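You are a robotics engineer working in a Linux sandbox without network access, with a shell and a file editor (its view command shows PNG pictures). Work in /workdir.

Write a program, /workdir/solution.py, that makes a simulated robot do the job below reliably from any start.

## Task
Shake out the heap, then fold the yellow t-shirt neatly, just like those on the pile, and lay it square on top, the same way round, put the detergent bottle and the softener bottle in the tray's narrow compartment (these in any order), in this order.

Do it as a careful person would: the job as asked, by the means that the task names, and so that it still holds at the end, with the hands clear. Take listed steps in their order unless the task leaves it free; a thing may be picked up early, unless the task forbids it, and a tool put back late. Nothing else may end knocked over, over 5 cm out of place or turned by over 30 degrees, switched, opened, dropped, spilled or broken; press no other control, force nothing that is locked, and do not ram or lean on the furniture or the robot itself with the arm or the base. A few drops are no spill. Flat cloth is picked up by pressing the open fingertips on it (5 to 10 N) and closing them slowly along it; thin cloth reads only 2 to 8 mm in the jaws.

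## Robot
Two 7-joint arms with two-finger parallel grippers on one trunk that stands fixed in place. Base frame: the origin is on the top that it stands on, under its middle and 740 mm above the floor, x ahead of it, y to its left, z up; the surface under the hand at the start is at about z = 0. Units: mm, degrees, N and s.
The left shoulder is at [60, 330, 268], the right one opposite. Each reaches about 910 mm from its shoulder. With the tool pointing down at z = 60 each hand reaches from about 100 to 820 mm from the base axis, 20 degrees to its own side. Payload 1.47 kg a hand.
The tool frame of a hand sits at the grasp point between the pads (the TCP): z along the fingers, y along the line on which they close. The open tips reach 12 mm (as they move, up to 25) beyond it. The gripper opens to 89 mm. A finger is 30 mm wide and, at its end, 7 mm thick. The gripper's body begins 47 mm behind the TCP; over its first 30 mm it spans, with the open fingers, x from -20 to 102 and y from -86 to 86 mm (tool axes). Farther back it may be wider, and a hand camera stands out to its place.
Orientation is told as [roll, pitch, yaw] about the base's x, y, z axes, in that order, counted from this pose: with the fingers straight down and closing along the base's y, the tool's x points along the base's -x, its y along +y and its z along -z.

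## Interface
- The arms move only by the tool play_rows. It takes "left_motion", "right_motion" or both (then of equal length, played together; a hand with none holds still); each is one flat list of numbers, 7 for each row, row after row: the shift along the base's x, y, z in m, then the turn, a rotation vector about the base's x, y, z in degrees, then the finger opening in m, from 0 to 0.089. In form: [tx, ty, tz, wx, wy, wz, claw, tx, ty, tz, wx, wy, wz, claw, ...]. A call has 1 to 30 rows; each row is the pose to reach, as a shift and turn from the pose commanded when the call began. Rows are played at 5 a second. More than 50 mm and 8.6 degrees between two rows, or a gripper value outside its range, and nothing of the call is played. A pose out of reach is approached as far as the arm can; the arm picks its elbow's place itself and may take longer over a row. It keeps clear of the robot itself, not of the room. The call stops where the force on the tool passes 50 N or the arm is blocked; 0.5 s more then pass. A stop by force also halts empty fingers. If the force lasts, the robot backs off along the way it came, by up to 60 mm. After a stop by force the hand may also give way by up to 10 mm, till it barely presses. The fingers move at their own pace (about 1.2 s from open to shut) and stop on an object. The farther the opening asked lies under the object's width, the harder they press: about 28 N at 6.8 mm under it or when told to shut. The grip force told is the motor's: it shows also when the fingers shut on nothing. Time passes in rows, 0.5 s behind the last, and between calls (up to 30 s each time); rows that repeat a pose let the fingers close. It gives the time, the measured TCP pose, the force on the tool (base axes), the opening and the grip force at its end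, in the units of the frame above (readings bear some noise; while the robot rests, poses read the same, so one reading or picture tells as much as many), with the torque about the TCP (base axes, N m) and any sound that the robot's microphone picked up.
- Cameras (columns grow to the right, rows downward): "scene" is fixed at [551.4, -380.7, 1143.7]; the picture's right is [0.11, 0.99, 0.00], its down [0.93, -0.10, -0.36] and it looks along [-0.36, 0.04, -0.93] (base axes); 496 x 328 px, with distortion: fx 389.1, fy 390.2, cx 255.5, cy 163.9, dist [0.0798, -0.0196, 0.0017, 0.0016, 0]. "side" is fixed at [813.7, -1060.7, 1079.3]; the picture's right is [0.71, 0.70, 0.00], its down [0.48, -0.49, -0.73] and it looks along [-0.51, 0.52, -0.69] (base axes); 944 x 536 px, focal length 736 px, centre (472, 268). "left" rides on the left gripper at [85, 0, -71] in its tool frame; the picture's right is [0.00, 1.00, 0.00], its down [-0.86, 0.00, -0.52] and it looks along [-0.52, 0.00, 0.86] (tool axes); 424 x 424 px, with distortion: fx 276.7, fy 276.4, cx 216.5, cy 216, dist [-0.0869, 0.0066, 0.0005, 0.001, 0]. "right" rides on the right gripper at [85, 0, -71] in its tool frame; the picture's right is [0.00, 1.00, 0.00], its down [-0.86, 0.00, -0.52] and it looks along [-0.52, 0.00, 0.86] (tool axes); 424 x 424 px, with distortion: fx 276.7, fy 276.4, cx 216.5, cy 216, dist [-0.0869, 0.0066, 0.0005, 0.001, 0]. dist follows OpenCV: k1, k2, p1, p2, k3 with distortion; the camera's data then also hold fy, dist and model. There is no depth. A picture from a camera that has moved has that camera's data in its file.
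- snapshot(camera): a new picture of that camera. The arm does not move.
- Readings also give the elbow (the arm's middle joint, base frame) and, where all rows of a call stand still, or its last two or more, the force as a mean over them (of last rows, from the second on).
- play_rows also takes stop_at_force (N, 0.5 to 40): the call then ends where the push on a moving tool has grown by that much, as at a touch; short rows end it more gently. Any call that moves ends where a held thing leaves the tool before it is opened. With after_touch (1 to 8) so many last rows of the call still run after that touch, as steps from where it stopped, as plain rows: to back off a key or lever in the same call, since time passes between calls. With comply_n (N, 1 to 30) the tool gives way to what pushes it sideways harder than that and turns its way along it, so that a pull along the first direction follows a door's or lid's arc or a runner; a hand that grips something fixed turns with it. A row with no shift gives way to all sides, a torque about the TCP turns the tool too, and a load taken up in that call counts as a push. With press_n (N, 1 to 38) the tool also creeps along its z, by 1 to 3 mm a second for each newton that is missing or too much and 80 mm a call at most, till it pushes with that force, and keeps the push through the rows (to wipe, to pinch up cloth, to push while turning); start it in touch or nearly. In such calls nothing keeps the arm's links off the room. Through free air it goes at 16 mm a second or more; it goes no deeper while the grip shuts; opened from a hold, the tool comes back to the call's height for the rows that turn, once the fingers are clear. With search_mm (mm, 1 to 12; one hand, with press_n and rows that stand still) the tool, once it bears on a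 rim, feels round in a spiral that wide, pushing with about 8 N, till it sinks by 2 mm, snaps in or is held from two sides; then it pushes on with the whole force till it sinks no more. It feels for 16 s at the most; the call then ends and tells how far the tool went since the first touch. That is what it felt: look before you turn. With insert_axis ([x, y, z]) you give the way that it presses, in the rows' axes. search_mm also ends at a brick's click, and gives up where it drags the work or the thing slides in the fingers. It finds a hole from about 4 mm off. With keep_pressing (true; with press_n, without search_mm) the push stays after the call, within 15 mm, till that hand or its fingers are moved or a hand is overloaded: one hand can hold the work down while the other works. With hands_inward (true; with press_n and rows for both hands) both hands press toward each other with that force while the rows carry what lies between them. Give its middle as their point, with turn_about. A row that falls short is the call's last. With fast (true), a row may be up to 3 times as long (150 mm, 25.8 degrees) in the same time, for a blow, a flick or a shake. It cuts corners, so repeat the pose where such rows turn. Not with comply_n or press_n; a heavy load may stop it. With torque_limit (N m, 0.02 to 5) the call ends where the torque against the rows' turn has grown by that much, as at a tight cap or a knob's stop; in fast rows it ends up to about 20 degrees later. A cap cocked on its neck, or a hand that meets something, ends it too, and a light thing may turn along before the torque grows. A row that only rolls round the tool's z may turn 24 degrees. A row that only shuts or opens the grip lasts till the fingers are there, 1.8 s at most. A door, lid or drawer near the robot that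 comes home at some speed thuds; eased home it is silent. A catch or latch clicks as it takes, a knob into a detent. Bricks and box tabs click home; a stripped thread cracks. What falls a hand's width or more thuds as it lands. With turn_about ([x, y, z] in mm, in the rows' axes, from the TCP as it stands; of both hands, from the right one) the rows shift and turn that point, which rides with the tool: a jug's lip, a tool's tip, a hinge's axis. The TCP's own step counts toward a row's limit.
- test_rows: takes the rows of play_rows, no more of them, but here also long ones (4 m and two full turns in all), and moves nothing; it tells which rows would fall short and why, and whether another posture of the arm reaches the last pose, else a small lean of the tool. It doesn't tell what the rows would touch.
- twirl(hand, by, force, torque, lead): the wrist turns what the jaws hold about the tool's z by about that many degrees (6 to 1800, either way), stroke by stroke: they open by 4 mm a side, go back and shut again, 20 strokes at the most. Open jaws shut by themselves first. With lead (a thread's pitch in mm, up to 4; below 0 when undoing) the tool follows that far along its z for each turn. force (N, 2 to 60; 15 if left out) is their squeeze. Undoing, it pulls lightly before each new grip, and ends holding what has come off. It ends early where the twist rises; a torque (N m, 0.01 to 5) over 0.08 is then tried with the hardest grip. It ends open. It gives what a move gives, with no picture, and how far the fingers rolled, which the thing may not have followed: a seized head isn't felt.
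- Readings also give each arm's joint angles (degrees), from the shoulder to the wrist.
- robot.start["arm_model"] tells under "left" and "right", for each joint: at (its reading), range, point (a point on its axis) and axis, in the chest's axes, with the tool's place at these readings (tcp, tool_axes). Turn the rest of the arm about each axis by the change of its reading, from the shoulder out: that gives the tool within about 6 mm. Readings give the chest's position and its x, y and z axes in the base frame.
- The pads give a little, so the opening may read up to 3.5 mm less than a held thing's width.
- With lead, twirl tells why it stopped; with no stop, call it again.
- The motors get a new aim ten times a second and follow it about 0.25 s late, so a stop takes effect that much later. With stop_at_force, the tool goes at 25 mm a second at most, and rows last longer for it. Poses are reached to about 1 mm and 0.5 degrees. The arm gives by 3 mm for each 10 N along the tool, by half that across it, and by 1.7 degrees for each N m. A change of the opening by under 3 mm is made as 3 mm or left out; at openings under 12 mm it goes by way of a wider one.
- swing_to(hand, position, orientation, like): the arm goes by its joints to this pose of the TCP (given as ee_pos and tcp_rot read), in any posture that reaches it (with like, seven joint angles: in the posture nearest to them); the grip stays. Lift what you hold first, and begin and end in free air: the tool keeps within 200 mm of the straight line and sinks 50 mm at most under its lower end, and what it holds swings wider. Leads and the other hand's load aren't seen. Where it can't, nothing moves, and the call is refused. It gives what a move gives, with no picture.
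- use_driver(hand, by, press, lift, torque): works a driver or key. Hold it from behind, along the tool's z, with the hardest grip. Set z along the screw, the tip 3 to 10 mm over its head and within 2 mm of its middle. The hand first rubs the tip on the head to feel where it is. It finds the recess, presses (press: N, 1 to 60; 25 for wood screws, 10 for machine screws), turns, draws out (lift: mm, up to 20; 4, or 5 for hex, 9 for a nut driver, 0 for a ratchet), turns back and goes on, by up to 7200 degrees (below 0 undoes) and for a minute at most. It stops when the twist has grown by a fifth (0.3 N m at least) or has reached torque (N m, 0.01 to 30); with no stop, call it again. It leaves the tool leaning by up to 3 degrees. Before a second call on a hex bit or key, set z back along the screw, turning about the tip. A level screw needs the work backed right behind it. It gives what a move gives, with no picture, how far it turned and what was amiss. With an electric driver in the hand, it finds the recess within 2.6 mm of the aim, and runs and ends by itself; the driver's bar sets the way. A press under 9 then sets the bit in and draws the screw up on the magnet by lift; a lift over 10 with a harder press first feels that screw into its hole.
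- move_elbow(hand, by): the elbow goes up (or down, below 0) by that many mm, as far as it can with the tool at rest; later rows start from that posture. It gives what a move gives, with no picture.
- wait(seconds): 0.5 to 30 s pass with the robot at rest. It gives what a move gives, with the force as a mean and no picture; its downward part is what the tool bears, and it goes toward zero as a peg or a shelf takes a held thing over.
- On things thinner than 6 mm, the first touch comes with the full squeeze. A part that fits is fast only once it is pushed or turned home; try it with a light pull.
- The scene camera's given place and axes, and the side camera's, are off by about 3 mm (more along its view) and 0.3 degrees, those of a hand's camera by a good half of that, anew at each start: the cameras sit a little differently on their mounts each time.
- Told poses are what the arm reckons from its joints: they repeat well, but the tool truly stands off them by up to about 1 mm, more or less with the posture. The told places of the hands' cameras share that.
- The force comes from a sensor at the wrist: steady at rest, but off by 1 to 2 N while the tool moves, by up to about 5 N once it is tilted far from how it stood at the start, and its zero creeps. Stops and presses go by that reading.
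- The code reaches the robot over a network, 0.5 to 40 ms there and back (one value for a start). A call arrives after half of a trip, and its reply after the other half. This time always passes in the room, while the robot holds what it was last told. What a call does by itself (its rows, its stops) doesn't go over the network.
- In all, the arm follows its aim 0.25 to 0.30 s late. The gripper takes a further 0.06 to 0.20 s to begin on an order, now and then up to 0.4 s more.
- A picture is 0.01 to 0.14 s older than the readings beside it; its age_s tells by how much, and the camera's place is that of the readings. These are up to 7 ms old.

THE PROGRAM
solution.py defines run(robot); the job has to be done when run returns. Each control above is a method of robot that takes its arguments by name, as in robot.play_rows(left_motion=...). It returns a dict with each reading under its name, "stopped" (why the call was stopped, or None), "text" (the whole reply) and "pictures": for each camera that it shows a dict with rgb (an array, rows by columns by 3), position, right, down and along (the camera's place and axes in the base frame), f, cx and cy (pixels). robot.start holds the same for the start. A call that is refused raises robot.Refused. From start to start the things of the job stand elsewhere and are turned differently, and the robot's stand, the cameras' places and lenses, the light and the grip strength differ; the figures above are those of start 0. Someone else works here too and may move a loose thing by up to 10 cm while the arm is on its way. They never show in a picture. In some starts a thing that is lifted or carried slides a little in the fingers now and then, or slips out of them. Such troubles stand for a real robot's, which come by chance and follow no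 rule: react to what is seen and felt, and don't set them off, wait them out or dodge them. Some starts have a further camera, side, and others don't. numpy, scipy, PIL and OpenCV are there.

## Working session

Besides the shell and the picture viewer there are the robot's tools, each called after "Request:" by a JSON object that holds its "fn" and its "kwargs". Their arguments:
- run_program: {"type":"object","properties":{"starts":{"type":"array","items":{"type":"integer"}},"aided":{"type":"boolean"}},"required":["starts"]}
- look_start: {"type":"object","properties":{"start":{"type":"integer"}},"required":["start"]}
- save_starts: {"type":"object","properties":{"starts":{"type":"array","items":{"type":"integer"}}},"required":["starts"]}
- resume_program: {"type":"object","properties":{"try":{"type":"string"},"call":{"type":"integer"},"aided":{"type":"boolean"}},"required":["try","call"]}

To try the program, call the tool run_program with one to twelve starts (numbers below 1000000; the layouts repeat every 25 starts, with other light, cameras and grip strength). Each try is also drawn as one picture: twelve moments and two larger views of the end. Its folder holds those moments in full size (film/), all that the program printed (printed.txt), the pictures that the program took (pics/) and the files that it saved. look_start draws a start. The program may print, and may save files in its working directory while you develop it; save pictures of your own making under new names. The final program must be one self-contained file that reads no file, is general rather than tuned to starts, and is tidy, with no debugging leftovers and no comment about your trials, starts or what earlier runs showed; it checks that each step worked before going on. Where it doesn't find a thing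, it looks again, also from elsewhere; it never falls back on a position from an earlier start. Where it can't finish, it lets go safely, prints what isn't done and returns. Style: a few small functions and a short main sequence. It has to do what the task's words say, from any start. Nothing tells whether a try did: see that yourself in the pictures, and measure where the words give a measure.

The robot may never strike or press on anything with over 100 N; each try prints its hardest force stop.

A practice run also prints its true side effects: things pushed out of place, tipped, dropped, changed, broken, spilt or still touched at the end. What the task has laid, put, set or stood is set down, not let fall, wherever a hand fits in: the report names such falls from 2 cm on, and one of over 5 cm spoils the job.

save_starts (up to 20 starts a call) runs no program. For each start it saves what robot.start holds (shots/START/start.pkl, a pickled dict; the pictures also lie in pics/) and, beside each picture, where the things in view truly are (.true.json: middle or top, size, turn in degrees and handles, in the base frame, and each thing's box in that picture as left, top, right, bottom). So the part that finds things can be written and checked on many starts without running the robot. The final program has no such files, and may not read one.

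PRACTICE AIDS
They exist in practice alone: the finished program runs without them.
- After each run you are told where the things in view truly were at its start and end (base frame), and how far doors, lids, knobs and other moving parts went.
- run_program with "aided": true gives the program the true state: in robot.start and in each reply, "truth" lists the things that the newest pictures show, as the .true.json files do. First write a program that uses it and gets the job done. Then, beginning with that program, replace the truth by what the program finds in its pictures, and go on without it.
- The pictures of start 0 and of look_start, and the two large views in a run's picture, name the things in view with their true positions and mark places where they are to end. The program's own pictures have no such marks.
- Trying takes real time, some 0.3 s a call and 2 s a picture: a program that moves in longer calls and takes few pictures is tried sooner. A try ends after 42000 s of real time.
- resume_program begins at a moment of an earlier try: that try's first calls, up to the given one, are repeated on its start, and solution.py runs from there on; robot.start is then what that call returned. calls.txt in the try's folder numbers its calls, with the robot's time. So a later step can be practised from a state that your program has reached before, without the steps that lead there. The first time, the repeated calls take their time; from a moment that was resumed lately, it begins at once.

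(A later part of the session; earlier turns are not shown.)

```bash
cd /workdir/dev; ls -la; wc -l main.py; sed -n 1,330p main.py
```

```text
total 7832
drwxr-xr-x 2 agent agent    4096 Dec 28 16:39 .
drwxr-xr-x 7 agent agent    4096 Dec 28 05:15 ..
-rw-r--r-- 1 agent agent    1240 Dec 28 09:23 aview.py
-rw-r--r-- 1 agent agent    1338 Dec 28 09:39 bc.py
-rw-r--r-- 1 agent agent     865 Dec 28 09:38 bm.py
-rw-r--r-- 1 agent agent    2393 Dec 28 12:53 bs.py
-rw-r--r-- 1 agent agent     620 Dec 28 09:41 build.py
-rw-r--r-- 1 agent agent    1116 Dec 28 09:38 bv.py
-rw-r--r-- 1 agent agent    1872 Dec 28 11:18 bw.py
-rw-r--r-- 1 agent agent    2022 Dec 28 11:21 bw2.py
-rw-r--r-- 1 agent agent    1210 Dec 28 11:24 bw3.py
-rw-r--r-- 1 agent agent    1806 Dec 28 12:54 bw4.py
-rw-r--r-- 1 agent agent    1920 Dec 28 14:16 bw5.py
-rw-r--r-- 1 agent agent    1224 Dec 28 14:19 bw6.py
-rw-r--r-- 1 agent agent    1813 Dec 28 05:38 cam.py
-rw-r--r-- 1 agent agent     985 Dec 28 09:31 col.py
-rw-r--r-- 1 agent agent    1835 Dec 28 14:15 cs.py
-rw-r--r-- 1 agent agent     839 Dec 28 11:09 cv.py
-rw-r--r-- 1 agent agent    1111 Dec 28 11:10 cv2_.py
-rw-r--r-- 1 agent agent    2003 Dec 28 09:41 dbg.py
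-rw-r--r-- 1 agent agent    1001 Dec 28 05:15 e1.py
-rw-r--r-- 1 agent agent    1621 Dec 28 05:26 e2.py
-rw-r--r-- 1 agent agent    3150 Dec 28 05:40 e3.py
-rw-r--r-- 1 agent agent    4822 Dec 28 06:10 e4.py
-rw-r--r-- 1 agent agent   12266 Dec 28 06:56 e5.py
-rw-r--r-- 1 agent agent   14386 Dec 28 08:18 e6.py
-rw-r--r-- 1 agent agent    2777 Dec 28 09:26 e7.py
-rw-r--r-- 1 agent agent    1564 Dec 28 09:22 endv.py
-rw-r--r-- 1 agent agent    1161 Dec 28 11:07 ev.py
-rw-r--r-- 1 agent agent    3105 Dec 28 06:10 fake.py
-rw-r--r-- 1 agent agent    5508 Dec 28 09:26 fake2.py
-rw-r--r-- 1 agent agent    4837 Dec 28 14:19 fake3.py
-rw-r--r-- 1 agent agent     576 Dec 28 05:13 heap.py
-rw-r--r-- 1 agent agent     969 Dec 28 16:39 hs.py
-rw-r--r-- 1 agent agent    1064 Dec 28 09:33 hv.py
-rw-r--r-- 1 agent agent    2449 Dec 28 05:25 kin.py
-rw-r--r-- 1 agent agent    4398 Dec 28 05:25 lib0.py
-rw-r--r-- 1 agent agent    7148 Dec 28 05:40 lib1.py
-rw-r--r-- 1 agent agent    7447 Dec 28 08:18 lib2.py
-rw-r--r-- 1 agent agent   37885 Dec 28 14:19 main.py
-rw-r--r-- 1 agent agent   34876 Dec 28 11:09 main_011.py
-rw-r--r-- 1 agent agent   36987 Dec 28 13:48 main_013.py
-rw-r--r-- 1 agent agent    1332 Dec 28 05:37 mont.py
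-rw-r--r-- 1 agent agent      44 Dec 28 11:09 only_bottles.py
-rw-r--r-- 1 agent agent     966 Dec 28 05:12 ov.py
-rw-r--r-- 1 agent agent 2165425 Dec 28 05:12 ov0.png
-rw-r--r-- 1 agent agent 2094936 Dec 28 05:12 ov1.png
-rw-r--r-- 1 agent agent 1613414 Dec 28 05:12 ov2.png
-rw-r--r-- 1 agent agent    1183 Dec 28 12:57 pat.py
-rw-r--r-- 1 agent agent    1362 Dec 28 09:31 pv.py
-rw-r--r-- 1 agent agent     791 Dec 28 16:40 rel1.py
-rw-r--r-- 1 agent agent    1859 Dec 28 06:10 see1.py
-rw-r--r-- 1 agent agent    3461 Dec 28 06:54 see2.py
-rw-r--r-- 1 agent agent     601 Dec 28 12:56 sv.py
-rw-r--r-- 1 agent agent    1169 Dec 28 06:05 top.py
-rw-r--r-- 1 agent agent  916830 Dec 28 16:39 v.png
-rw-r--r-- 1 agent agent  857038 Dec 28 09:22 v1.png
815 main.py
"""Shakes out a t-shirt, folds it onto the pile in the tray and stands two bottles beside it.

Lengths are in mm, angles in degrees, places in the base frame. The shirt is stretched by its
cuffs, laid flat by its hem and halved. Then it is lifted by one side fold and rolled onto the
pile, which makes the other side fold.
"""
import cv2
import numpy as np
from numpy.linalg import norm
from scipy import ndimage as ndi
from scipy.spatial.transform import Rotation as Rot

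HANDS = ('left', 'right')
SHOULDER = {'left': np.array([60, 330, 268.0]), 'right': np.array([60, -330, 268.0])}
CAMERA = np.array([85, 0, -71.0])    # a hand's camera in its tool frame
FINGER = 25                          # nearly shut fingertips beyond the TCP
OPEN = 89
CREEP, SLOW, BRISK, FAST = (10, 8), (45, 8), (70, 12), (100, 22)    # mm and degrees a row
TWISTED = 50                         # roll of the upper arm that calls for a new posture
SHIRT_ATTEMPTS, BOTTLE_ATTEMPTS = 2, 24
UP, LEFT, LEVEL = np.array([0, 0, 1.0]), np.array([0, 1.0, 0]), np.zeros(3)
LEANS = np.array(sorted(range(-56, 70), key=abs))
LEAN_GRID = np.array(sorted(((x, y, 0) for x in range(-60, 61, 2) for y in range(-60, 61, 2)), key=norm))

SHIRT_WIDTH = 315
FOLDED_WIDTH, FOLDED_LENGTH, PILE_TOP = 189, 229, 46
BULGE = 19                           # how far a pinched fold spreads once it lies flat
TRAY_WIDTH, TRAY_RIM, TRAY_FLOOR, NARROW_MIDDLE = 240, 16, 4, 38
BOTTLE_WIDTH, BOTTLE_SHOULDER, BOTTLE_TOP, CAP_WIDTH = 48, 88, 127, 25
BOTTLE_GRIP, CARRY, ABOVE_BOTTLE = 68, 103, 165    # heights of the fingertips
BOTTLES = {'softener bottle': ('pink', 'pink', 'white'),    # the body's shade and hue, and the cap
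           'detergent bottle': ('dark', 'brown', 'orange')}


class Failed(Exception):
    """A step did not work out."""


def require(condition, problem):
    if not condition:
        raise Failed(problem)


# ---------------------------------------------------------------- geometry

def vec(x, y, z=0):
    return np.array([x, y, z], float)


def flat(p):
    return vec(p[0], p[1])


def unit(v):
    return v / (norm(v, axis=-1, keepdims=True) + 1e-9)


def leftward(v):
    return np.cross(UP, v)


def frame(v):
    return np.array([v, leftward(v)])


def heading(v):
    return np.degrees(np.arctan2(v[1], v[0]))


def toward(angle):
    return vec(np.cos(np.radians(angle)), np.sin(np.radians(angle)))


def wrap(angle):
    return (angle + 180) % 360 - 180


def tilt(lean):
    return Rot.from_rotvec([lean[1], -lean[0], 0], degrees=True)


def tool(yaw, lean):
    """Tool axes: the camera on the side `yaw`, the fingers leaning toward `lean` by its length."""
    return tilt(lean) * Rot.from_euler('xz', [180, yaw], degrees=True)


def wrist(hand, tip, lean):
    """The wrist's middle seen from the shoulder, and the tool's axis; for one lean or many."""
    size = norm(lean, axis=-1, keepdims=True) + 1e-9
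    axis = np.cos(np.radians(size)) * UP - np.sin(np.radians(size)) * lean / size
    return tip + axis * (247 + FINGER) - SHOULDER[hand], axis


def strain(hand, tip, leans):
    """For each lean, by how much the arm overreaches or swings its elbow back toward the wall."""
    upper_arm, forearm, wrist_offset = 298, 351, 76
    joint, axis = wrist(hand, tip, leans)
    out = unit(joint * (1, 1, 0))
    joint = joint - wrist_offset * unit(out - (out * axis).sum(1, keepdims=True) * axis)
    reach = norm(joint, axis=1)
    bend = np.arccos(np.clip((upper_arm ** 2 + reach ** 2 - forearm ** 2) / (2 * upper_arm * reach), -1, 1))
    rise = np.arctan2(joint[:, 2], (joint * out).sum(1)) + bend
    return np.maximum([185 - reach, reach - 628, -85 - upper_arm * np.cos(rise)], 0).sum(0)


def at(hand, tip, yaw=None, grip=None, lean=LEVEL):
    """A waypoint (fingertips, yaw, lean, opening), leaning as much more as the reach demands."""
    out = unit(flat(tip - SHOULDER[hand]))
    leans = lean + out * LEANS[:, None]
    return tip, heading(out) if yaw is None else yaw, leans[np.argmin(strain(hand, tip, leans))], grip


def crowded(tips):
    return len(tips) == 2 and norm(tips['left'] - tips['right']) < 190


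def together(tips, yaws, grip):
    """Waypoints for one hand or both; hands that are close lean apart to keep the wrists clear."""
    leans = dict.fromkeys(tips, LEVEL)
    if crowded(tips):
        gap = flat(tips['left'] - tips['right'])
        apart = unit(gap) * np.clip((185 - norm(gap)) / 4, 0, 8)
        choices = {'left': LEAN_GRID - apart, 'right': LEAN_GRID + apart}
        best = np.argmin(sum(strain(hand, tips[hand], choices[hand]) for hand in HANDS))
        leans = {hand: choices[hand][best] for hand in HANDS}
    return {hand: at(hand, tips[hand], yaws[hand], grip, leans[hand]) for hand in tips}


def jaws_along(hand, tip, direction):
    """The yaw nearest to the wrist's middle with which the jaws close along `direction`."""
    out = heading(tip - SHOULDER[hand])
    return out + (heading(direction) - out) % 180 - 90


def looking(eye, direction, down):
    """The waypoint that puts a hand's camera at `eye`, looking so many degrees down."""
    yaw, lean = direction + 180, toward(direction) * (59 - down)
    return eye + tool(yaw, lean).apply(FINGER * UP - CAMERA), yaw, lean, OPEN


MIDDLE_VIEW = looking(vec(560, -280, 565), 180, 63)
END_VIEW = looking(vec(480, -560, 480), 180, 72)
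TRAY_VIEW = looking(vec(470, 155, 480), 180, 75)
MIDWAY, GATE = vec(440, -330), vec(300, -100)    # the bottles' way, wide of the right arm's base
LEFT_ASIDE = at('left', vec(370, 480, 330), grip=OPEN)


# ---------------------------------------------------------------- arms

class Arms:
    """Moves the hands through waypoints. None in a waypoint keeps the value before it."""

    def __init__(self, robot):
        self.robot, self.state = robot, dict(robot.start)
        self.grip = dict.fromkeys(HANDS, OPEN)

    def read(self, hand, name):
        return np.array(self.state[f'{hand}_{name}'], float)

    def axes(self, hand):
        return Rot.from_euler('xyz', self.read(hand, 'tcp_rot'), degrees=True) * tool(180, LEVEL)

    def pose(self, hand):
        axes = self.axes(hand)
        z = axes.apply(UP)
        lean = unit(flat(z)) * np.degrees(np.arccos(min(-z[2], 1)))
        yaw = heading((tilt(lean).inv() * axes).apply([1, 0, 0]))
        return self.read(hand, 'ee_pos') + FINGER * z, yaw, lean, self.grip[hand]

    def tip(self, hand):
        return self.pose(hand)[0]

    def yaw(self, hand):
        return self.pose(hand)[1]

    def holds(self, hand):
        return self.read(hand, 'grip_width') > self.grip[hand] + 1.3

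    def picture(self, camera, name=None):  # DBG
        reply = self.robot.snapshot(camera=camera)  # DBG
        dbg_picture(self, reply, camera, name)  # DBG
        return reply['pictures'][camera]  # DBG
    #REL def picture(self, camera):
    #REL     return self.robot.snapshot(camera=camera)['pictures'][camera]

    def call(self, control, **arguments):
        try:
            reply = getattr(self.robot, control)(**arguments)
        except self.robot.Refused as refusal:
            raise Failed(refusal) from refusal
        self.state.update(reply)
        dbg_reply(self, reply)  # DBG
        return reply['stopped']

    def play(self, rows, **options):
        """Plays poses as rows. Tells whether a wanted touch ended them; any other stop fails."""
        for first in range(0, max(map(len, rows.values())), 30):
            motion = {}
            for hand, poses in rows.items():
                start, back = self.read(hand, 'ee_pos'), self.axes(hand).inv()
                numbers = []
                for tip, yaw, lean, self.grip[hand] in poses[first:first + 30]:
                    axes = tool(yaw, lean)
                    shift = tip - FINGER * axes.apply(UP) - start
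                    numbers += [*shift / 1000, *(axes * back).as_rotvec(degrees=True), self.grip[hand] / 1000]
                motion[hand + '_motion'] = list(map(float, numbers))
            stopped = self.call('play_rows', **motion, **options)
            if stopped:
                require('stop_at_force' in options, stopped)
                return True
        return False

    def move(self, pace, ways, **options):
        """Takes the hands through their lists of waypoints in step."""
        rows = {hand: [self.pose(hand)] for hand in ways}
        for k in range(max(map(len, ways.values()))):
            ends = {hand: [old if new is None else new for old, new in zip(rows[hand][-1], way[min(k, len(way) - 1)])]
                    for hand, way in ways.items()}
            least = max(norm(ends[hand][0] - rows[hand][-1][0]) for hand in ways) // pace[0]
            for count in range(max(int(least), 1), 200):
                legs = {hand: between(hand, rows[hand][-1], ends[hand], count) for hand in ways}
                if all(within(pace, a, b) for leg in legs.values() for a, b in zip(leg, leg[1:])):
                    break
            for hand in ways:
                rows[hand] += legs[hand][1:]
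        return self.play({hand: poses[1:] for hand, poses in rows.items()}, fast=pace[0] > 50, **options)

    def unwind(self, hand):
        """Brings an arm whose upper arm has rolled far round back to its plain posture."""
        if abs(self.read(hand, 'joint angles')[2]) > TWISTED:
            self.call('swing_to', hand=hand, position=self.read(hand, 'ee_pos').tolist(),
                      orientation=self.read(hand, 'tcp_rot').tolist(), like=[0, 0, 0, 90, 0, 90, 0])
            show(self, 'unwound')  # DBG


def between(hand, start, end, count):
    """The start and `count` poses on to the end; the wrist never rolls through its joint's limit."""
    side = [heading(wrist(hand, pose[0], pose[2])[0]) for pose in (start, end)]
    roll = wrap(side[1] - side[0]) + wrap(end[1] - side[1]) - wrap(start[1] - side[0])
    return [start] + [at(hand, start[0] + t * (end[0] - start[0]), start[1] + t * roll, end[3],
                         start[2] + t * (end[2] - start[2])) for t in np.arange(1, count + 1) / count]


def within(pace, start, end):
    a, b = tool(*start[1:3]), tool(*end[1:3])
    step = end[0] - start[0] - FINGER * (b.apply(UP) - a.apply(UP))
    return norm(step) <= pace[0] and np.degrees((b * a.inv()).magnitude()) <= pace[1]


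class Pair:
    """Both hands, holding one cloth, moved by the point midway between them."""

    def __init__(self, arms, span=None):
        gap = flat(arms.tip('left') - arms.tip('right'))
        self.arms, self.span, self.turn = arms, span or norm(gap), heading(gap)
        self.middle = (arms.tip('left') + arms.tip('right')) / 2
        self.yaws = {hand: arms.yaw(hand) - self.turn for hand in HANDS}

    def move(self, pace, middles, turn=None):
        by = 0 if turn is None else wrap(turn - self.turn) / len(middles)
        steps = []
        for self.middle in middles:
            self.turn += by
            half = toward(self.turn) * self.span / 2
            steps.append(together({'left': self.middle + half, 'right': self.middle - half},
                                  {hand: self.turn + self.yaws[hand] for hand in HANDS}, 0))
        self.arms.move(pace, {hand: [step[hand] for step in steps] for hand in HANDS})
        require(all(map(self.arms.holds, HANDS)), 'the shirt left a hand')

    def stretch(self):
        for _ in range(7):
            pull = (self.arms.read('right', 'ft_force') - self.arms.read('left', 'ft_force')) @ toward(self.turn) / 2
            log('span', self.span, pull)  # DBG
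            if pull > 1.5:
                break
            self.span += 30 if pull < 0.6 else 15
            self.move(SLOW, [self.middle])
        self.span -= 10


# ---------------------------------------------------------------- seeing

CELL = 2.0
GRID = np.stack(np.meshgrid(np.arange(-260, 720, CELL), np.arange(-860, 460, CELL), [0.0], indexing='ij'), -1)[:, :, 0]
ANYWHERE = np.ones(GRID.shape[:2], bool)
WORK_AREA = GRID[..., 1] < -12
TABLE = (abs(GRID[..., 0] - 380) < 260) & (abs(GRID[..., 1] + 240) < 580)
TRAY_AREA = abs(GRID[..., 1] - 160) < 220


def project(picture, points):
    axes = np.array([picture['right'], picture['down'], picture['along']])
    local = (points - np.array(picture['position'])) @ axes.T
    depth = np.where(local[..., 2] > 1, local[..., 2], np.nan)
    x, y = local[..., 0] / depth, local[..., 1] / depth
    k1, k2, p1, p2, k3 = picture.get('dist', np.zeros(5))
    r2 = np.where(x * x + y * y < 2.2, x * x + y * y, np.nan)
    gain = 1 + r2 * (k1 + r2 * (k2 + r2 * k3))
    u = picture['f'] * (x * gain + 2 * p1 * x * y + p2 * (r2 + 2 * x * x)) + picture['cx']
    v = picture.get('fy', picture['f']) * (y * gain + p1 * (r2 + 2 * y * y) + 2 * p2 * x * y) + picture['cy']
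    return np.nan_to_num(np.stack([u, v], -1), nan=-99).astype(np.float32)


def from_above(picture, height):
    """The picture's colours on the grid, taken to lie at that height; black where unseen."""
    pixels = project(picture, GRID + height * UP)
    rgb = cv2.remap(picture['rgb'], pixels[..., 0], pixels[..., 1], cv2.INTER_LINEAR)
    return cv2.GaussianBlur(rgb.astype(np.float32), (0, 0), 0.7)


def yellow(rgb):
    r, g, b = np.moveaxis(rgb, -1, 0)
    return (b + 2 < 0.28 * (r + g)) & (g > 0.58 * r) & (r > g)


def wooden(rgb):
    r, g, b = np.moveaxis(rgb + 3, -1, 0)
    return (r > 1.25 * b) & (g > 0.55 * r) & (r > 1.05 * g)


def table_colour(picture):
    """The table top is the least red thing in view."""
    pixels = cv2.blur(picture['rgb'], (7, 7)).reshape(-1, 3) + 4.0
    pixels = pixels[pixels[:, 1] > 0.5 * np.median(pixels[:, 1])]
    order = np.argsort(pixels[:, 0] / pixels[:, 1])
    return np.median(pixels[order[len(order) // 10:len(order) // 3]], 0)


def bottle_colours(picture, height):
    """Masks of the bottles' colours, judged against the table top to cancel the light's tint."""
```

```bash
cd /workdir/dev; sed -n 330,860p main.py
```

```text
    """Masks of the bottles' colours, judged against the table top to cancel the light's tint."""
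    r, g, b = np.moveaxis(np.log((from_above(picture, height) + 4) / table_colour(picture)), -1, 0)
    red, blue = r - g, b - g
    earthy = abs(blue + 0.2) < 0.3
    return {'white': (abs(red - 0.2) < 0.13) & (abs(blue) < 0.17) & (g > -0.8),
            'pink': (abs(red - 0.58) < 0.25) & (blue > 0),
            'orange': (red > 0.1) & (blue < 0.3 * g - 0.22),
            'brown': earthy & (red > 0.5),
            'dark': earthy & (red > np.interp(g, [-1.1, -0.3], [0.3, 0.5]))}


def largest(mask):
    labels, _ = ndi.label(ndi.binary_opening(mask))
    return ndi.binary_fill_holes(labels == 1 + np.argmax(np.bincount(labels.ravel(), minlength=2)[1:]))


def area(mask):
    return mask.sum() * CELL ** 2


def edges(points, direction, trim=0.15):
    """The median near and far edges of a cloth along `direction`."""
    require(len(points) > 100, 'an edge of the shirt is missing')
    along, lane = points @ direction, (points @ leftward(direction) // 6).astype(int)
    lanes = np.unique(lane)
    lanes = lanes[int(trim * len(lanes)):len(lanes) - int(trim * len(lanes))]
    return np.median(ndi.minimum(along, lane, lanes)), np.median(ndi.maximum(along, lane, lanes))


def match(mask, depth, angles, size, allowed=ANYWHERE):
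    """Fits an edge pattern to the mask's outline and gives (score, origin, direction).

    depth(along, across) is how far a point lies inside the pattern, NaN where it has no say.
    """
    best = -1, LEVEL, LEVEL
    if not mask.any():
        return best
    window = np.s_[max(rows.min() - 10, 0):rows.max() + 10, max(columns.min() - 10, 0):columns.max() + 10]
    half = int(size / CELL)
    image = np.pad(mask[window] * np.float32(2) - 1, half, constant_values=-1)
    x, y = np.mgrid[-half:half + 1, -half:half + 1] * CELL
    for direction in map(toward, angles):
        inside = np.nan_to_num(depth(direction[0] * x + direction[1] * y, direction[0] * y - direction[1] * x), nan=99)
        weight = np.where(abs(inside) < 20, np.clip(inside / 3, -1, 1), 0).astype(np.float32)
        score = cv2.matchTemplate(image, weight, cv2.TM_CCORR) / abs(weight).sum() * allowed[window]
        if score.max() > best[0]:
            best = score.max(), GRID[window][np.unravel_index(score.argmax(), score.shape)], direction
    return best


def square_end(width, length):
    return lambda along, across: np.where(along < length, np.minimum(along, width / 2 - abs(across)), np.nan)


def collar_end(along, across):
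    outline = np.interp(abs(across), [0, 35, 48, 54, 62, 135], [16, 12, 0, 0, 12, 43])
    return np.where(abs(across) < 95, along - outline, np.nan)


class Shirt:
    """The yellow cloth in a picture: its outline, its points and the print on its chest."""

    def __init__(self, picture, height=3, region=WORK_AREA):
        cloth = yellow(from_above(picture, height)) & region
        self.mask = largest(cloth)
        self.points = GRID[self.mask]
        self.print = ndi.binary_opening(self.mask & ~cloth)
        self.face_up = area(largest(self.print)) > 1500

    def chest(self):
        """The middle of the print."""
        require(self.face_up, 'the front of the shirt does not show')
        return GRID[self.print].mean(0)

    def tip(self, side):
        """The corner that sticks out most toward that side, and the way in from it."""
        points = self.points[norm(self.points - flat(SHOULDER['right']), axis=1) > 215]
        require(len(points) > 500, 'the shirt is not to be seen')
        offsets = points - points.mean(0)
        out = norm(offsets, axis=1) + offsets @ side
        tip = points[out > out.max() - 2.5].mean(0)
        return tip, unit(points[norm(points - tip, axis=1) < 22].mean(0) - tip)

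    def middle(self, origin, direction, distance):
        """The middle and the width of the cloth that far from the origin."""
        line, across = origin + direction * distance, leftward(direction)
        near, far = edges(self.points[abs((self.points - line) @ direction) < 20], across)
        return line + across * ((near + far) / 2 - line @ across), far - near


def find_tray(picture):
    """The middle of the narrow compartment and the tray's direction from there."""
    tray = largest(wooden(from_above(picture, TRAY_RIM)) & TRAY_AREA)
    score, end, along = match(tray, square_end(TRAY_WIDTH, 110), range(-35, 36), 180)
    log('tray', score, end + along * NARROW_MIDDLE, heading(along))  # DBG
    require(score > 0.7, 'the tray is not to be seen')
    return end + along * NARROW_MIDDLE, along


class Pile:
    """The shirts on the tray: their middle, and their bounds and top print in the tray's axes."""

    def __init__(self, picture, height):
        origin, self.along = find_tray(picture)
        shirt, axes = Shirt(picture, height, TRAY_AREA), frame(self.along)
        require(area(shirt.mask) > 0.7 * FOLDED_WIDTH * FOLDED_LENGTH, 'the pile is not to be seen')
        far, sides = (edges(shirt.points - origin, axis, 0.25) for axis in axes)
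        self.middle = origin + (far[1] - FOLDED_LENGTH / 2, np.mean(sides)) @ axes
        self.bounds = np.percentile((shirt.points - origin) @ axes.T, [0.2, 99.8], axis=0)
        self.chest = axes @ (shirt.chest() - origin)


def share(mask, width):
    """How much of a disc of that width, round each cell, the mask fills."""
    reach = np.arange(-15, 16) * CELL
    disc = np.clip((width / 2 - np.hypot(*np.meshgrid(reach, reach))) / CELL + 0.5, 0, 1)
    return cv2.filter2D(mask.astype(np.float32), -1, disc / disc.sum())


def find_standing(picture, name, region):
    """The best score for that bottle's cap standing above its shoulder, and its foot there."""
    body, hue, cap = BOTTLES[name]
    top, shoulder = (bottle_colours(picture, height) for height in (BOTTLE_TOP, BOTTLE_SHOULDER))
    fits = [share(top[cap], CAP_WIDTH), share(shoulder[body] | shoulder[cap], BOTTLE_WIDTH),
            share(shoulder[body], BOTTLE_WIDTH) / 0.4, share(shoulder[hue], BOTTLE_WIDTH) / 0.3]
    score = np.prod(np.clip(fits, 0, 1), 0) * region
    log('standing', name, score.max(), GRID[score >= 0.99 * score.max()].mean(0))  # DBG
    return score.max(), GRID[score >= 0.99 * score.max()].mean(0)


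# ---------------------------------------------------------------- handling cloth

def pinch(arms, grips, opening):
    """Presses the open fingertips on the cloth at each hand's (point, yaw) and shuts them."""
    tips, yaws = ({hand: grip[i] for hand, grip in grips.items()} for i in (0, 1))
    ways = {hand: [pose] for hand, pose in together({h: tips[h] + 80 * UP for h in tips}, yaws, opening).items()}
    if crowded(tips):
        ways['left'].insert(0, at('left', tips['left'] + vec(40, 150, 140), yaws['left'], opening))
    arms.move(FAST, ways)
    poses = together(tips, yaws, opening)
    for force in (7, 9, 10):
        arms.move(SLOW, {hand: [(tip + UP * hover(yaw, lean, opening), yaw, lean, opening)]
                         for hand, (tip, yaw, lean, _) in poses.items()})
        widths = [*range(opening, 12, -8), 0]
        arms.play({hand: [(*arms.pose(hand)[:3], width) for width in widths] for hand in poses}, press_n=force)
        show(arms, 'pinched')  # DBG
        poses = {hand: pose for hand, pose in poses.items() if not arms.holds(hand)}
        if not poses:
            return
        opening += 8
        arms.move(SLOW, {hand: [(None, None, None, opening), (arms.tip(hand) + 25 * UP, None, None, None)] for hand in poses})
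    raise Failed('the fingers do not catch the cloth')


def hover(yaw, lean, opening):
    """How high the fingertips' middle is when their lowest corner is just clear of the cloth."""
    x, y = tool(yaw, lean).apply(np.eye(3)[:2])
    return 3 + 15 * abs(x[2]) + (opening / 2 + 7) * abs(y[2])


def shake(arms, hands, by, times):
    poses = {hand: arms.pose(hand) for hand in hands}
    arms.play({hand: [(tip - drop * UP, *rest) for drop in (by, 0) * times] for hand, (tip, *rest) in poses.items()}, fast=True)


def let_go(arms, hands, away=vec(0, 0, 100), opening=30):
    arms.move(SLOW, {hand: [(None, None, None, opening)] for hand in hands})
    tips, yaws = {hand: arms.tip(hand) + away for hand in hands}, {hand: arms.yaw(hand) for hand in hands}
    ways = {hand: [(arms.tip(hand) + 35 * UP, None, None, None), pose] for hand, pose in together(tips, yaws, opening).items()}
    if crowded(tips):
        ways['left'].append(at('left', tips['left'] + vec(0, 150, 60), yaws['left']))
    arms.move(BRISK, ways)


def put_down(arms):
    """After a mishap: lowers any held cloth onto the free part of the table and lets go."""
    hands = [hand for hand in HANDS if arms.grip[hand] < OPEN]
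    if any(map(arms.holds, hands)):
        middle = np.mean([arms.tip(hand) for hand in hands], 0)
        ways = [together({hand: arms.tip(hand) - middle + goal for hand in hands}, {hand: arms.yaw(hand) for hand in hands}, None)
                for goal in (middle + 40 * UP, vec(400, -250, middle[2] + 40), vec(380, -250, 40))]
        arms.move(SLOW, {hand: [way[hand] for way in ways] for hand in hands})
    if hands:
        let_go(arms, hands)


# ---------------------------------------------------------------- the shirt

def survey(arms, view=MIDDLE_VIEW, name=None):
    """Takes both hands up out of the way and gives the right hand's picture."""
    arms.move(FAST, {'left': [TRAY_VIEW], 'right': [view]})
    arms.unwind('right')
    return arms.picture('right', name)


def look_at_tray(arms, find, *arguments):
    """What `find` makes of the left hand's picture of the tray, looking from elsewhere if need be."""
    for shift in (vec(0, 0), vec(-60, 60, 30), vec(40, -50, 30)):
        if norm(arms.tip('left') - TRAY_VIEW[0] - shift) > 30:
            arms.move(FAST, {'left': [(TRAY_VIEW[0] + shift, *TRAY_VIEW[1:])]})
        try:
            return find(arms.picture('left', 'tray'), *arguments)
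        except Failed as unseen:
            problem = unseen
    raise problem


def take_a_corner(arms, first_try):
    """The right hand pinches a corner of the shirt, however it lies."""
    views = [Shirt(survey(arms, view, 'find'), 20) for view in (MIDDLE_VIEW, END_VIEW)]
    points = GRID[views[0].mask | views[1].mask]
    if len(points) < 2000:
        require(not first_try, 'the shirt is not to be seen')
        points = Shirt(arms.picture('left'), PILE_TOP, TRAY_AREA).points
        require(len(points), 'the shirt is not to be seen')
        arms.move(FAST, {'left': [LEFT_ASIDE]})
        return pinch(arms, {'right': (points.mean(0) + vec(0, -40, PILE_TOP + 16), 0)}, 34)
    # Changing sides turns over a shirt that lies on its face.
    side = -LEFT if first_try or views[0].face_up else LEFT
    eye = vec(points[:, 0].mean() + 80, points[np.argmax(points @ side), 1], 380)
    arms.move(FAST, {'left': [LEFT_ASIDE if side[1] > 0 else TRAY_VIEW],
                     'right': [looking(eye, 180 + 60 * side[1], 70)]})
    tip, inward = Shirt(arms.picture('right', 'heap')).tip(0.6 * side)
    pinch(arms, {'right': (tip + 7 * inward, jaws_along('right', tip, inward))}, 30)


def round_base(start, end, radius, height):
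    """A point on the way from start to end that keeps the right hand off its own base."""
    base = flat(SHOULDER['right'])
    return base + radius * unit(unit(flat(start) - base) + unit(flat(end) - base)) + height * UP


def shake_out(arms):
    """Shakes the shirt by the held corner, takes the corner farthest from it, and lays it stretched."""
    top, corner = vec(400, -330, 625), arms.tip('right')
    arms.move(BRISK, {'right': [(corner + vec(60, 0, 300), None, None, 0), at('right', round_base(corner, top, 330, 590)), at('right', top, 0)]})
    shake(arms, ['right'], 90, 2)
    trail = [vec(360, -90, 565), vec(360, -90, 475), vec(360, -260, 235), vec(360, -540, 65)]
    arms.move(BRISK, {'right': [at('right', point, 20) for point in trail], 'left': [at('left', vec(340, 220, 420), -50, OPEN)]})
    require(arms.holds('right'), 'the shirt left the hand')
    arms.move(FAST, {'left': [looking(vec(350, -130, 420), 110, 100)]})
    tip, inward = Shirt(arms.picture('left', 'drag')).tip(4 * LEFT)
    span = norm(flat(tip - arms.tip('right'))) - 35
    require(span > 200, 'the shirt does not unfold')
    pinch(arms, {'left': (tip + 16 * inward, jaws_along('left', tip, inward))}, 34)
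    spread(Pair(arms, span))


def spread(pair):
    """Stretches the shirt between the hands and lays it down, drawing it toward the robot."""
    pair.move(BRISK, [vec(430, -270, 395)], 90)
    pair.stretch()
    pair.move(BRISK, [vec(x, -280, z) for x, z in ((510, 395), (510, 315), (400, 145), (215, TRAY_RIM + 6))])
    let_go(pair.arms, HANDS, vec(60, 0, 110))


def find_hem(arms):
    """The hem's middle and the direction up the shirt. Spreads the shirt anew till the hem shows."""
    for tries_left in (2, 1, 0):
        shirt = Shirt(survey(arms, name='A'))
        score, hem, up = match(shirt.mask, square_end(SHIRT_WIDTH, 130), range(150, 211, 2), 215)
        log('hem', score, hem, heading(up))  # DBG
        if score > 0.8:
            return shirt.middle(hem, up, 35)[0] - 35 * up, up
        require(tries_left, 'the hem does not show')
        # Of a shirt spread by its diagonal, the far corner and the end farther from it are the cuffs.
        far = shirt.tip(vec(2, 0))
        end = max(shirt.tip(4 * LEFT), shirt.tip(-4 * LEFT), key=lambda corner: norm(corner[0] - far[0]))
        corners = dict(zip(HANDS, sorted((far, end), key=lambda corner: -corner[0][1])))
        require(corners['left'][0][1] > -330, 'the shirt does not unfold')
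        pinch(arms, {hand: (tip + 14 * inward, jaws_along(hand, tip, inward)) for hand, (tip, inward) in corners.items()}, 34)
        pair = Pair(arms)
        pair.span -= 25
        pair.move(BRISK, [flat(pair.middle) + 150 * UP])
        spread(pair)


def lay_flat(arms):
    """Lifts the shirt by its hem, shakes it and lays it flat with the collar toward the robot."""
    hem, up = find_hem(arms)
    middle, half = hem + 12 * up, leftward(up) * 112
    pinch(arms, {'left': (middle - half, heading(up) - 90), 'right': (middle + half, heading(up) + 90)}, 30)
    pair, start = Pair(arms), vec(190, -255)
    pair.move(BRISK, [(flat(pair.middle) + vec(260, -255)) / 2 + 270 * UP, vec(260, -255, 510)], 90)
    shake(arms, HANDS, 55, 2)
    pair.move(SLOW, [start + 470 * UP])
    show(arms, 'hem up'); side_view(arms, 'hem_side')  # DBG
    pair.move((55, 12), [start + vec(x, 0, z) for x, z in ((0, 445), (60, 400), (170, 305), (305, 170), (445, 20))])
    show(arms, 'laid B')  # DBG
    let_go(arms, HANDS, vec(-20, 0, 130))


def halve(arms):
    """Lifts the flat shirt across its middle and lays it down with the hem under the collar.

    Gives the print's place from the collar, which tells the collar once the hem lies beneath it.
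    """
    shirt = Shirt(survey(arms, name='B'))
    chest = shirt.chest()
    score, collar, down = match(shirt.mask, collar_end, range(-14, 15, 2), 120, abs(GRID[..., 1] - chest[1]) < 45)
    require(score > 0.7, 'the collar does not show')
    middle, width = shirt.middle(collar, down, FOLDED_LENGTH - 4)
    log('halve', score, collar, heading(down), middle, width, chest - collar)  # DBG
    require(abs(width - SHIRT_WIDTH) < 25, 'the shirt does not lie flat')
    down = unit(middle - collar)
    half, yaw = leftward(down) * (width / 2 - 32), heading(down) - 90
    pinch(arms, {'left': (middle + half, yaw), 'right': (middle - half, yaw)}, 34)
    pair = Pair(arms)
    pair.move(BRISK, [flat(pair.middle) + 140 * UP, vec(250, -240, 290)], 90)
    shake(arms, HANDS, 30, 1)
    side_view(arms, 'hang_side')  # DBG
    pair.move(SLOW, [vec(x, -240, z) for x, z in ((225, 250), (290, 200), (385, 100), (490, 14))])
    let_go(arms, HANDS)
    return frame(down) @ (chest - collar)


def stack(arms, chest):
    """Lifts the halved shirt by its left side fold and rolls it onto the pile, which it gives."""
    shirt = Shirt(survey(arms, name='C'), 8)
    score, end, up = match(shirt.mask, square_end(SHIRT_WIDTH, 45), range(165, 196), 170)
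    down, width = -up, shirt.middle(end, up, 25)[1]
    collar = shirt.chest() - chest @ frame(down)
    length, aside = frame(down) @ (end - collar)
    log('stack', score, collar, heading(down), length, aside, width)  # DBG
    require(score > 0.8 and abs(length - FOLDED_LENGTH) < 18 and abs(aside) < 22 and width < SHIRT_WIDTH + 40,
            'the shirt is not folded in half')
    pile = look_at_tray(arms, Pile, PILE_TOP - 8)
    fold = collar + leftward(down) * (FOLDED_WIDTH / 2 - BULGE)
    near, far, opening = 45, length - 17, 52
    pinch(arms, {'left': (fold + near * down + 3 * UP, heading(down)), 'right': (fold + far * down + 3 * UP, heading(down))}, opening)
    goal, left = pile.middle + pile.along * ((near + far - length) / 2 - 6) + PILE_TOP * UP, leftward(pile.along)
    pair = Pair(arms)
    pair.move(SLOW, [flat(pair.middle) + vec(0, 70, 150), flat(pair.middle) + vec(0, 170, 390)])
    pair.move(BRISK, [(pair.middle + goal + 350 * UP) / 2, goal + 139 * left + 341 * UP], heading(pile.along) + 180)
    shake(arms, HANDS, 20, 1)
    show(arms, 'over'); side_view(arms, 'over_side')  # DBG
    out = (84, 293), (-16, 218), (-116, 143), (-168, 115)
    back = (-125, 161), (-60, 164), (-8, 102), (16, 51), (57, 24)
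    for way in (out, back):
        pair.move(SLOW, [goal + left * y + UP * z for y, z in way])
    let_go(arms, HANDS, 120 * UP, 40)
    return pile


def check_stack(arms, before):
    """Makes sure that the shirt covers the pile as it was, the same way round; gives the new pile."""
    survey(arms)
    arms.picture('left', 'end'); side_view(arms, 'end_side')  # DBG
    after = look_at_tray(arms, Pile, PILE_TOP + 12)
    log('CHECK', (after.bounds - before.bounds).ravel(), 'print', after.chest - before.chest)  # DBG
    require(abs(after.bounds - before.bounds).max() < 22 and abs(after.chest - before.chest).max() < 24,
            'the shirt does not lie square on the pile')
    return after


def pat_down(arms, pile):
    """Pats the three folds of the top shirt flat with the left hand's fingertips."""
    inside, clear = FOLDED_WIDTH / 2 - 24, PILE_TOP + 60
    side = [(along, inside) for along in (-85, -30, 30, 88)]
    for spot in side + [(90, 0)] + [(along, -across) for along, across in reversed(side)]:
        point = pile.middle + spot @ frame(pile.along)
        arms.move(BRISK, {'left': [at('left', point + z * UP, heading(pile.along), 14) for z in (clear, clear - 30)]})
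        arms.move(CREEP, {'left': [at('left', point + (PILE_TOP - 4) * UP, heading(pile.along))]}, stop_at_force=7)
        arms.move(SLOW, {'left': [at('left', point + clear * UP, heading(pile.along))]})


def fold_shirt(arms):
    for attempt in range(SHIRT_ATTEMPTS):
        try:
            take_a_corner(arms, attempt == 0)
            shake_out(arms)
            lay_flat(arms)
            pile = stack(arms, halve(arms))
            pat_down(arms, check_stack(arms, pile))
            check_stack(arms, pile)
            return
        except Failed as problem:
            print('Starting the shirt again:', problem)
            log('FAILED', problem); show(arms, 'failed')  # DBG
            put_down(arms)
    raise Failed('the shirt could not be folded neatly')


# ---------------------------------------------------------------- the bottles

def locate(arms):
    """The feet of those bottles that are seen standing, on the table or in the tray."""
    best = dict.fromkeys(BOTTLES, (0, None))
    for hand, view in (('right', END_VIEW), ('left', END_VIEW), ('right', MIDDLE_VIEW)):
        picture = survey(arms, view, 'bottles') if hand == 'right' else arms.picture(hand, 'bottles')
        best = {name: max(best[name], find_standing(picture, name, TABLE), key=lambda fit: fit[0]) for name in best}
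        if all(score > 0.8 for score, _ in best.values()):
            break
    return {name: foot for name, (score, foot) in best.items() if score > 0.5}


def look_closely(arms, name, place, radius):
    """The foot of the bottle that should stand within that radius, under the right hand."""
    score, foot = find_standing(arms.picture('right', 'near'), name, norm(GRID - place, axis=-1) < radius)
    require(score > 0.3, f'the {name} does not stand where it should')
    return foot


def take_bottle(arms, name, foot, others):
    """Grips the bottle from above, with the jaws clear of the others, and lifts it a little."""
    if foot[1] > GATE[1]:
        arms.move(FAST, {'left': [LEFT_ASIDE], 'right': [at('right', MIDWAY + 300 * UP)]})
    near = [other - foot for other in others if norm(other - foot) < 130]
    yaw = jaws_along('right', foot, leftward(near[0]) if near else vec(1, 0))
    for _ in range(5):
        arms.move(FAST, {'right': [at('right', foot + ABOVE_BOTTLE * UP, yaw, BOTTLE_WIDTH + 34)]})
        aim, foot = foot, look_closely(arms, name, foot, 150)
        if norm(foot - aim) < 10:
            break
    blocked = arms.move(SLOW, {'right': [at('right', foot + z * UP, yaw) for z in (ABOVE_BOTTLE - 25, BOTTLE_GRIP)]}, stop_at_force=6)
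    require(not blocked, 'the fingers met something on their way down')
    arms.play({'right': [(*arms.pose('right')[:3], BOTTLE_WIDTH + play) for play in (8, -8, -8)]})
    show(arms, 'gripped')  # DBG
    require(arms.holds('right'), 'the fingers missed it')
    arms.move(SLOW, {'right': [at('right', foot + CARRY * UP, yaw)]})


def carry(arms, points, yaw):
    arms.move(SLOW, {'right': [at('right', point + CARRY * UP, yaw) for point in points]})
    require(arms.holds('right'), 'it left the hand')


def stand_in_tray(arms, name, offset):
    """Carries the held bottle to the narrow compartment and stands it that far left of the middle."""
    here = flat(arms.tip('right'))
    carry(arms, [here] + [point for point in (MIDWAY, GATE) if point[1] > here[1]], 90)
    if here[1] > GATE[1]:
        carry(arms, [vec(here[0], GATE[1])], 90)
    tray, along = look_at_tray(arms, find_tray)
    slot = tray + leftward(along) * offset
    arms.move(FAST, {'left': [LEFT_ASIDE]})
    carry(arms, [tray - 170 * leftward(along), slot], heading(along) + 90)
    set_down(arms)
    look_closely(arms, name, slot, 20)


def set_down(arms):
    """Lowers a held bottle till it stands, lets go and rises clear of it."""
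    here = flat(arms.tip('right'))
    if arms.holds('right') and arms.grip['right'] < BOTTLE_WIDTH:
        arms.move(CREEP, {'right': [(here + (BOTTLE_GRIP - 10) * UP, None, None, None)]}, stop_at_force=3)
        show(arms, 'down')  # DBG
    arms.play({'right': [(*arms.pose('right')[:3], BOTTLE_WIDTH + play) for play in (12, 32)]})
    arms.move(SLOW, {'right': [(here + (ABOVE_BOTTLE + 25) * UP, None, None, None)]})


def stow_bottles(arms):
    """Stands both bottles in the narrow compartment, always the one nearer to it first."""
    waiting, slots = list(BOTTLES), [28, -62]
    for _ in range(BOTTLE_ATTEMPTS):
        try:
            feet = locate(arms)
            seen = [name for name in waiting if name in feet]
            require(seen, 'no bottle is to be seen')
            name = max(seen, key=lambda name: feet[name][1] + 0.3 * feet[name][0])
            take_bottle(arms, name, feet.pop(name), feet.values())
            stand_in_tray(arms, name, slots[-len(waiting)])
            waiting.remove(name)
        except Failed as problem:
            print('Going for a bottle again:', problem)
            log('FAILED', problem); show(arms, 'failed')  # DBG
            if arms.tip('right')[2] < ABOVE_BOTTLE:
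                set_down(arms)
        if not waiting:
            return
    raise Failed(f'the {" and the ".join(waiting)} could not be put in the tray')


def run(robot):
    arms = Arms(robot)
    for step in STEPS:
        try:
            step(arms)
        except Failed as problem:
            print('Not done:', problem)
    survey(arms)
    arms.picture('left', 'final'); show(arms, 'final')  # DBG


STEPS = fold_shirt, stow_bottles
```

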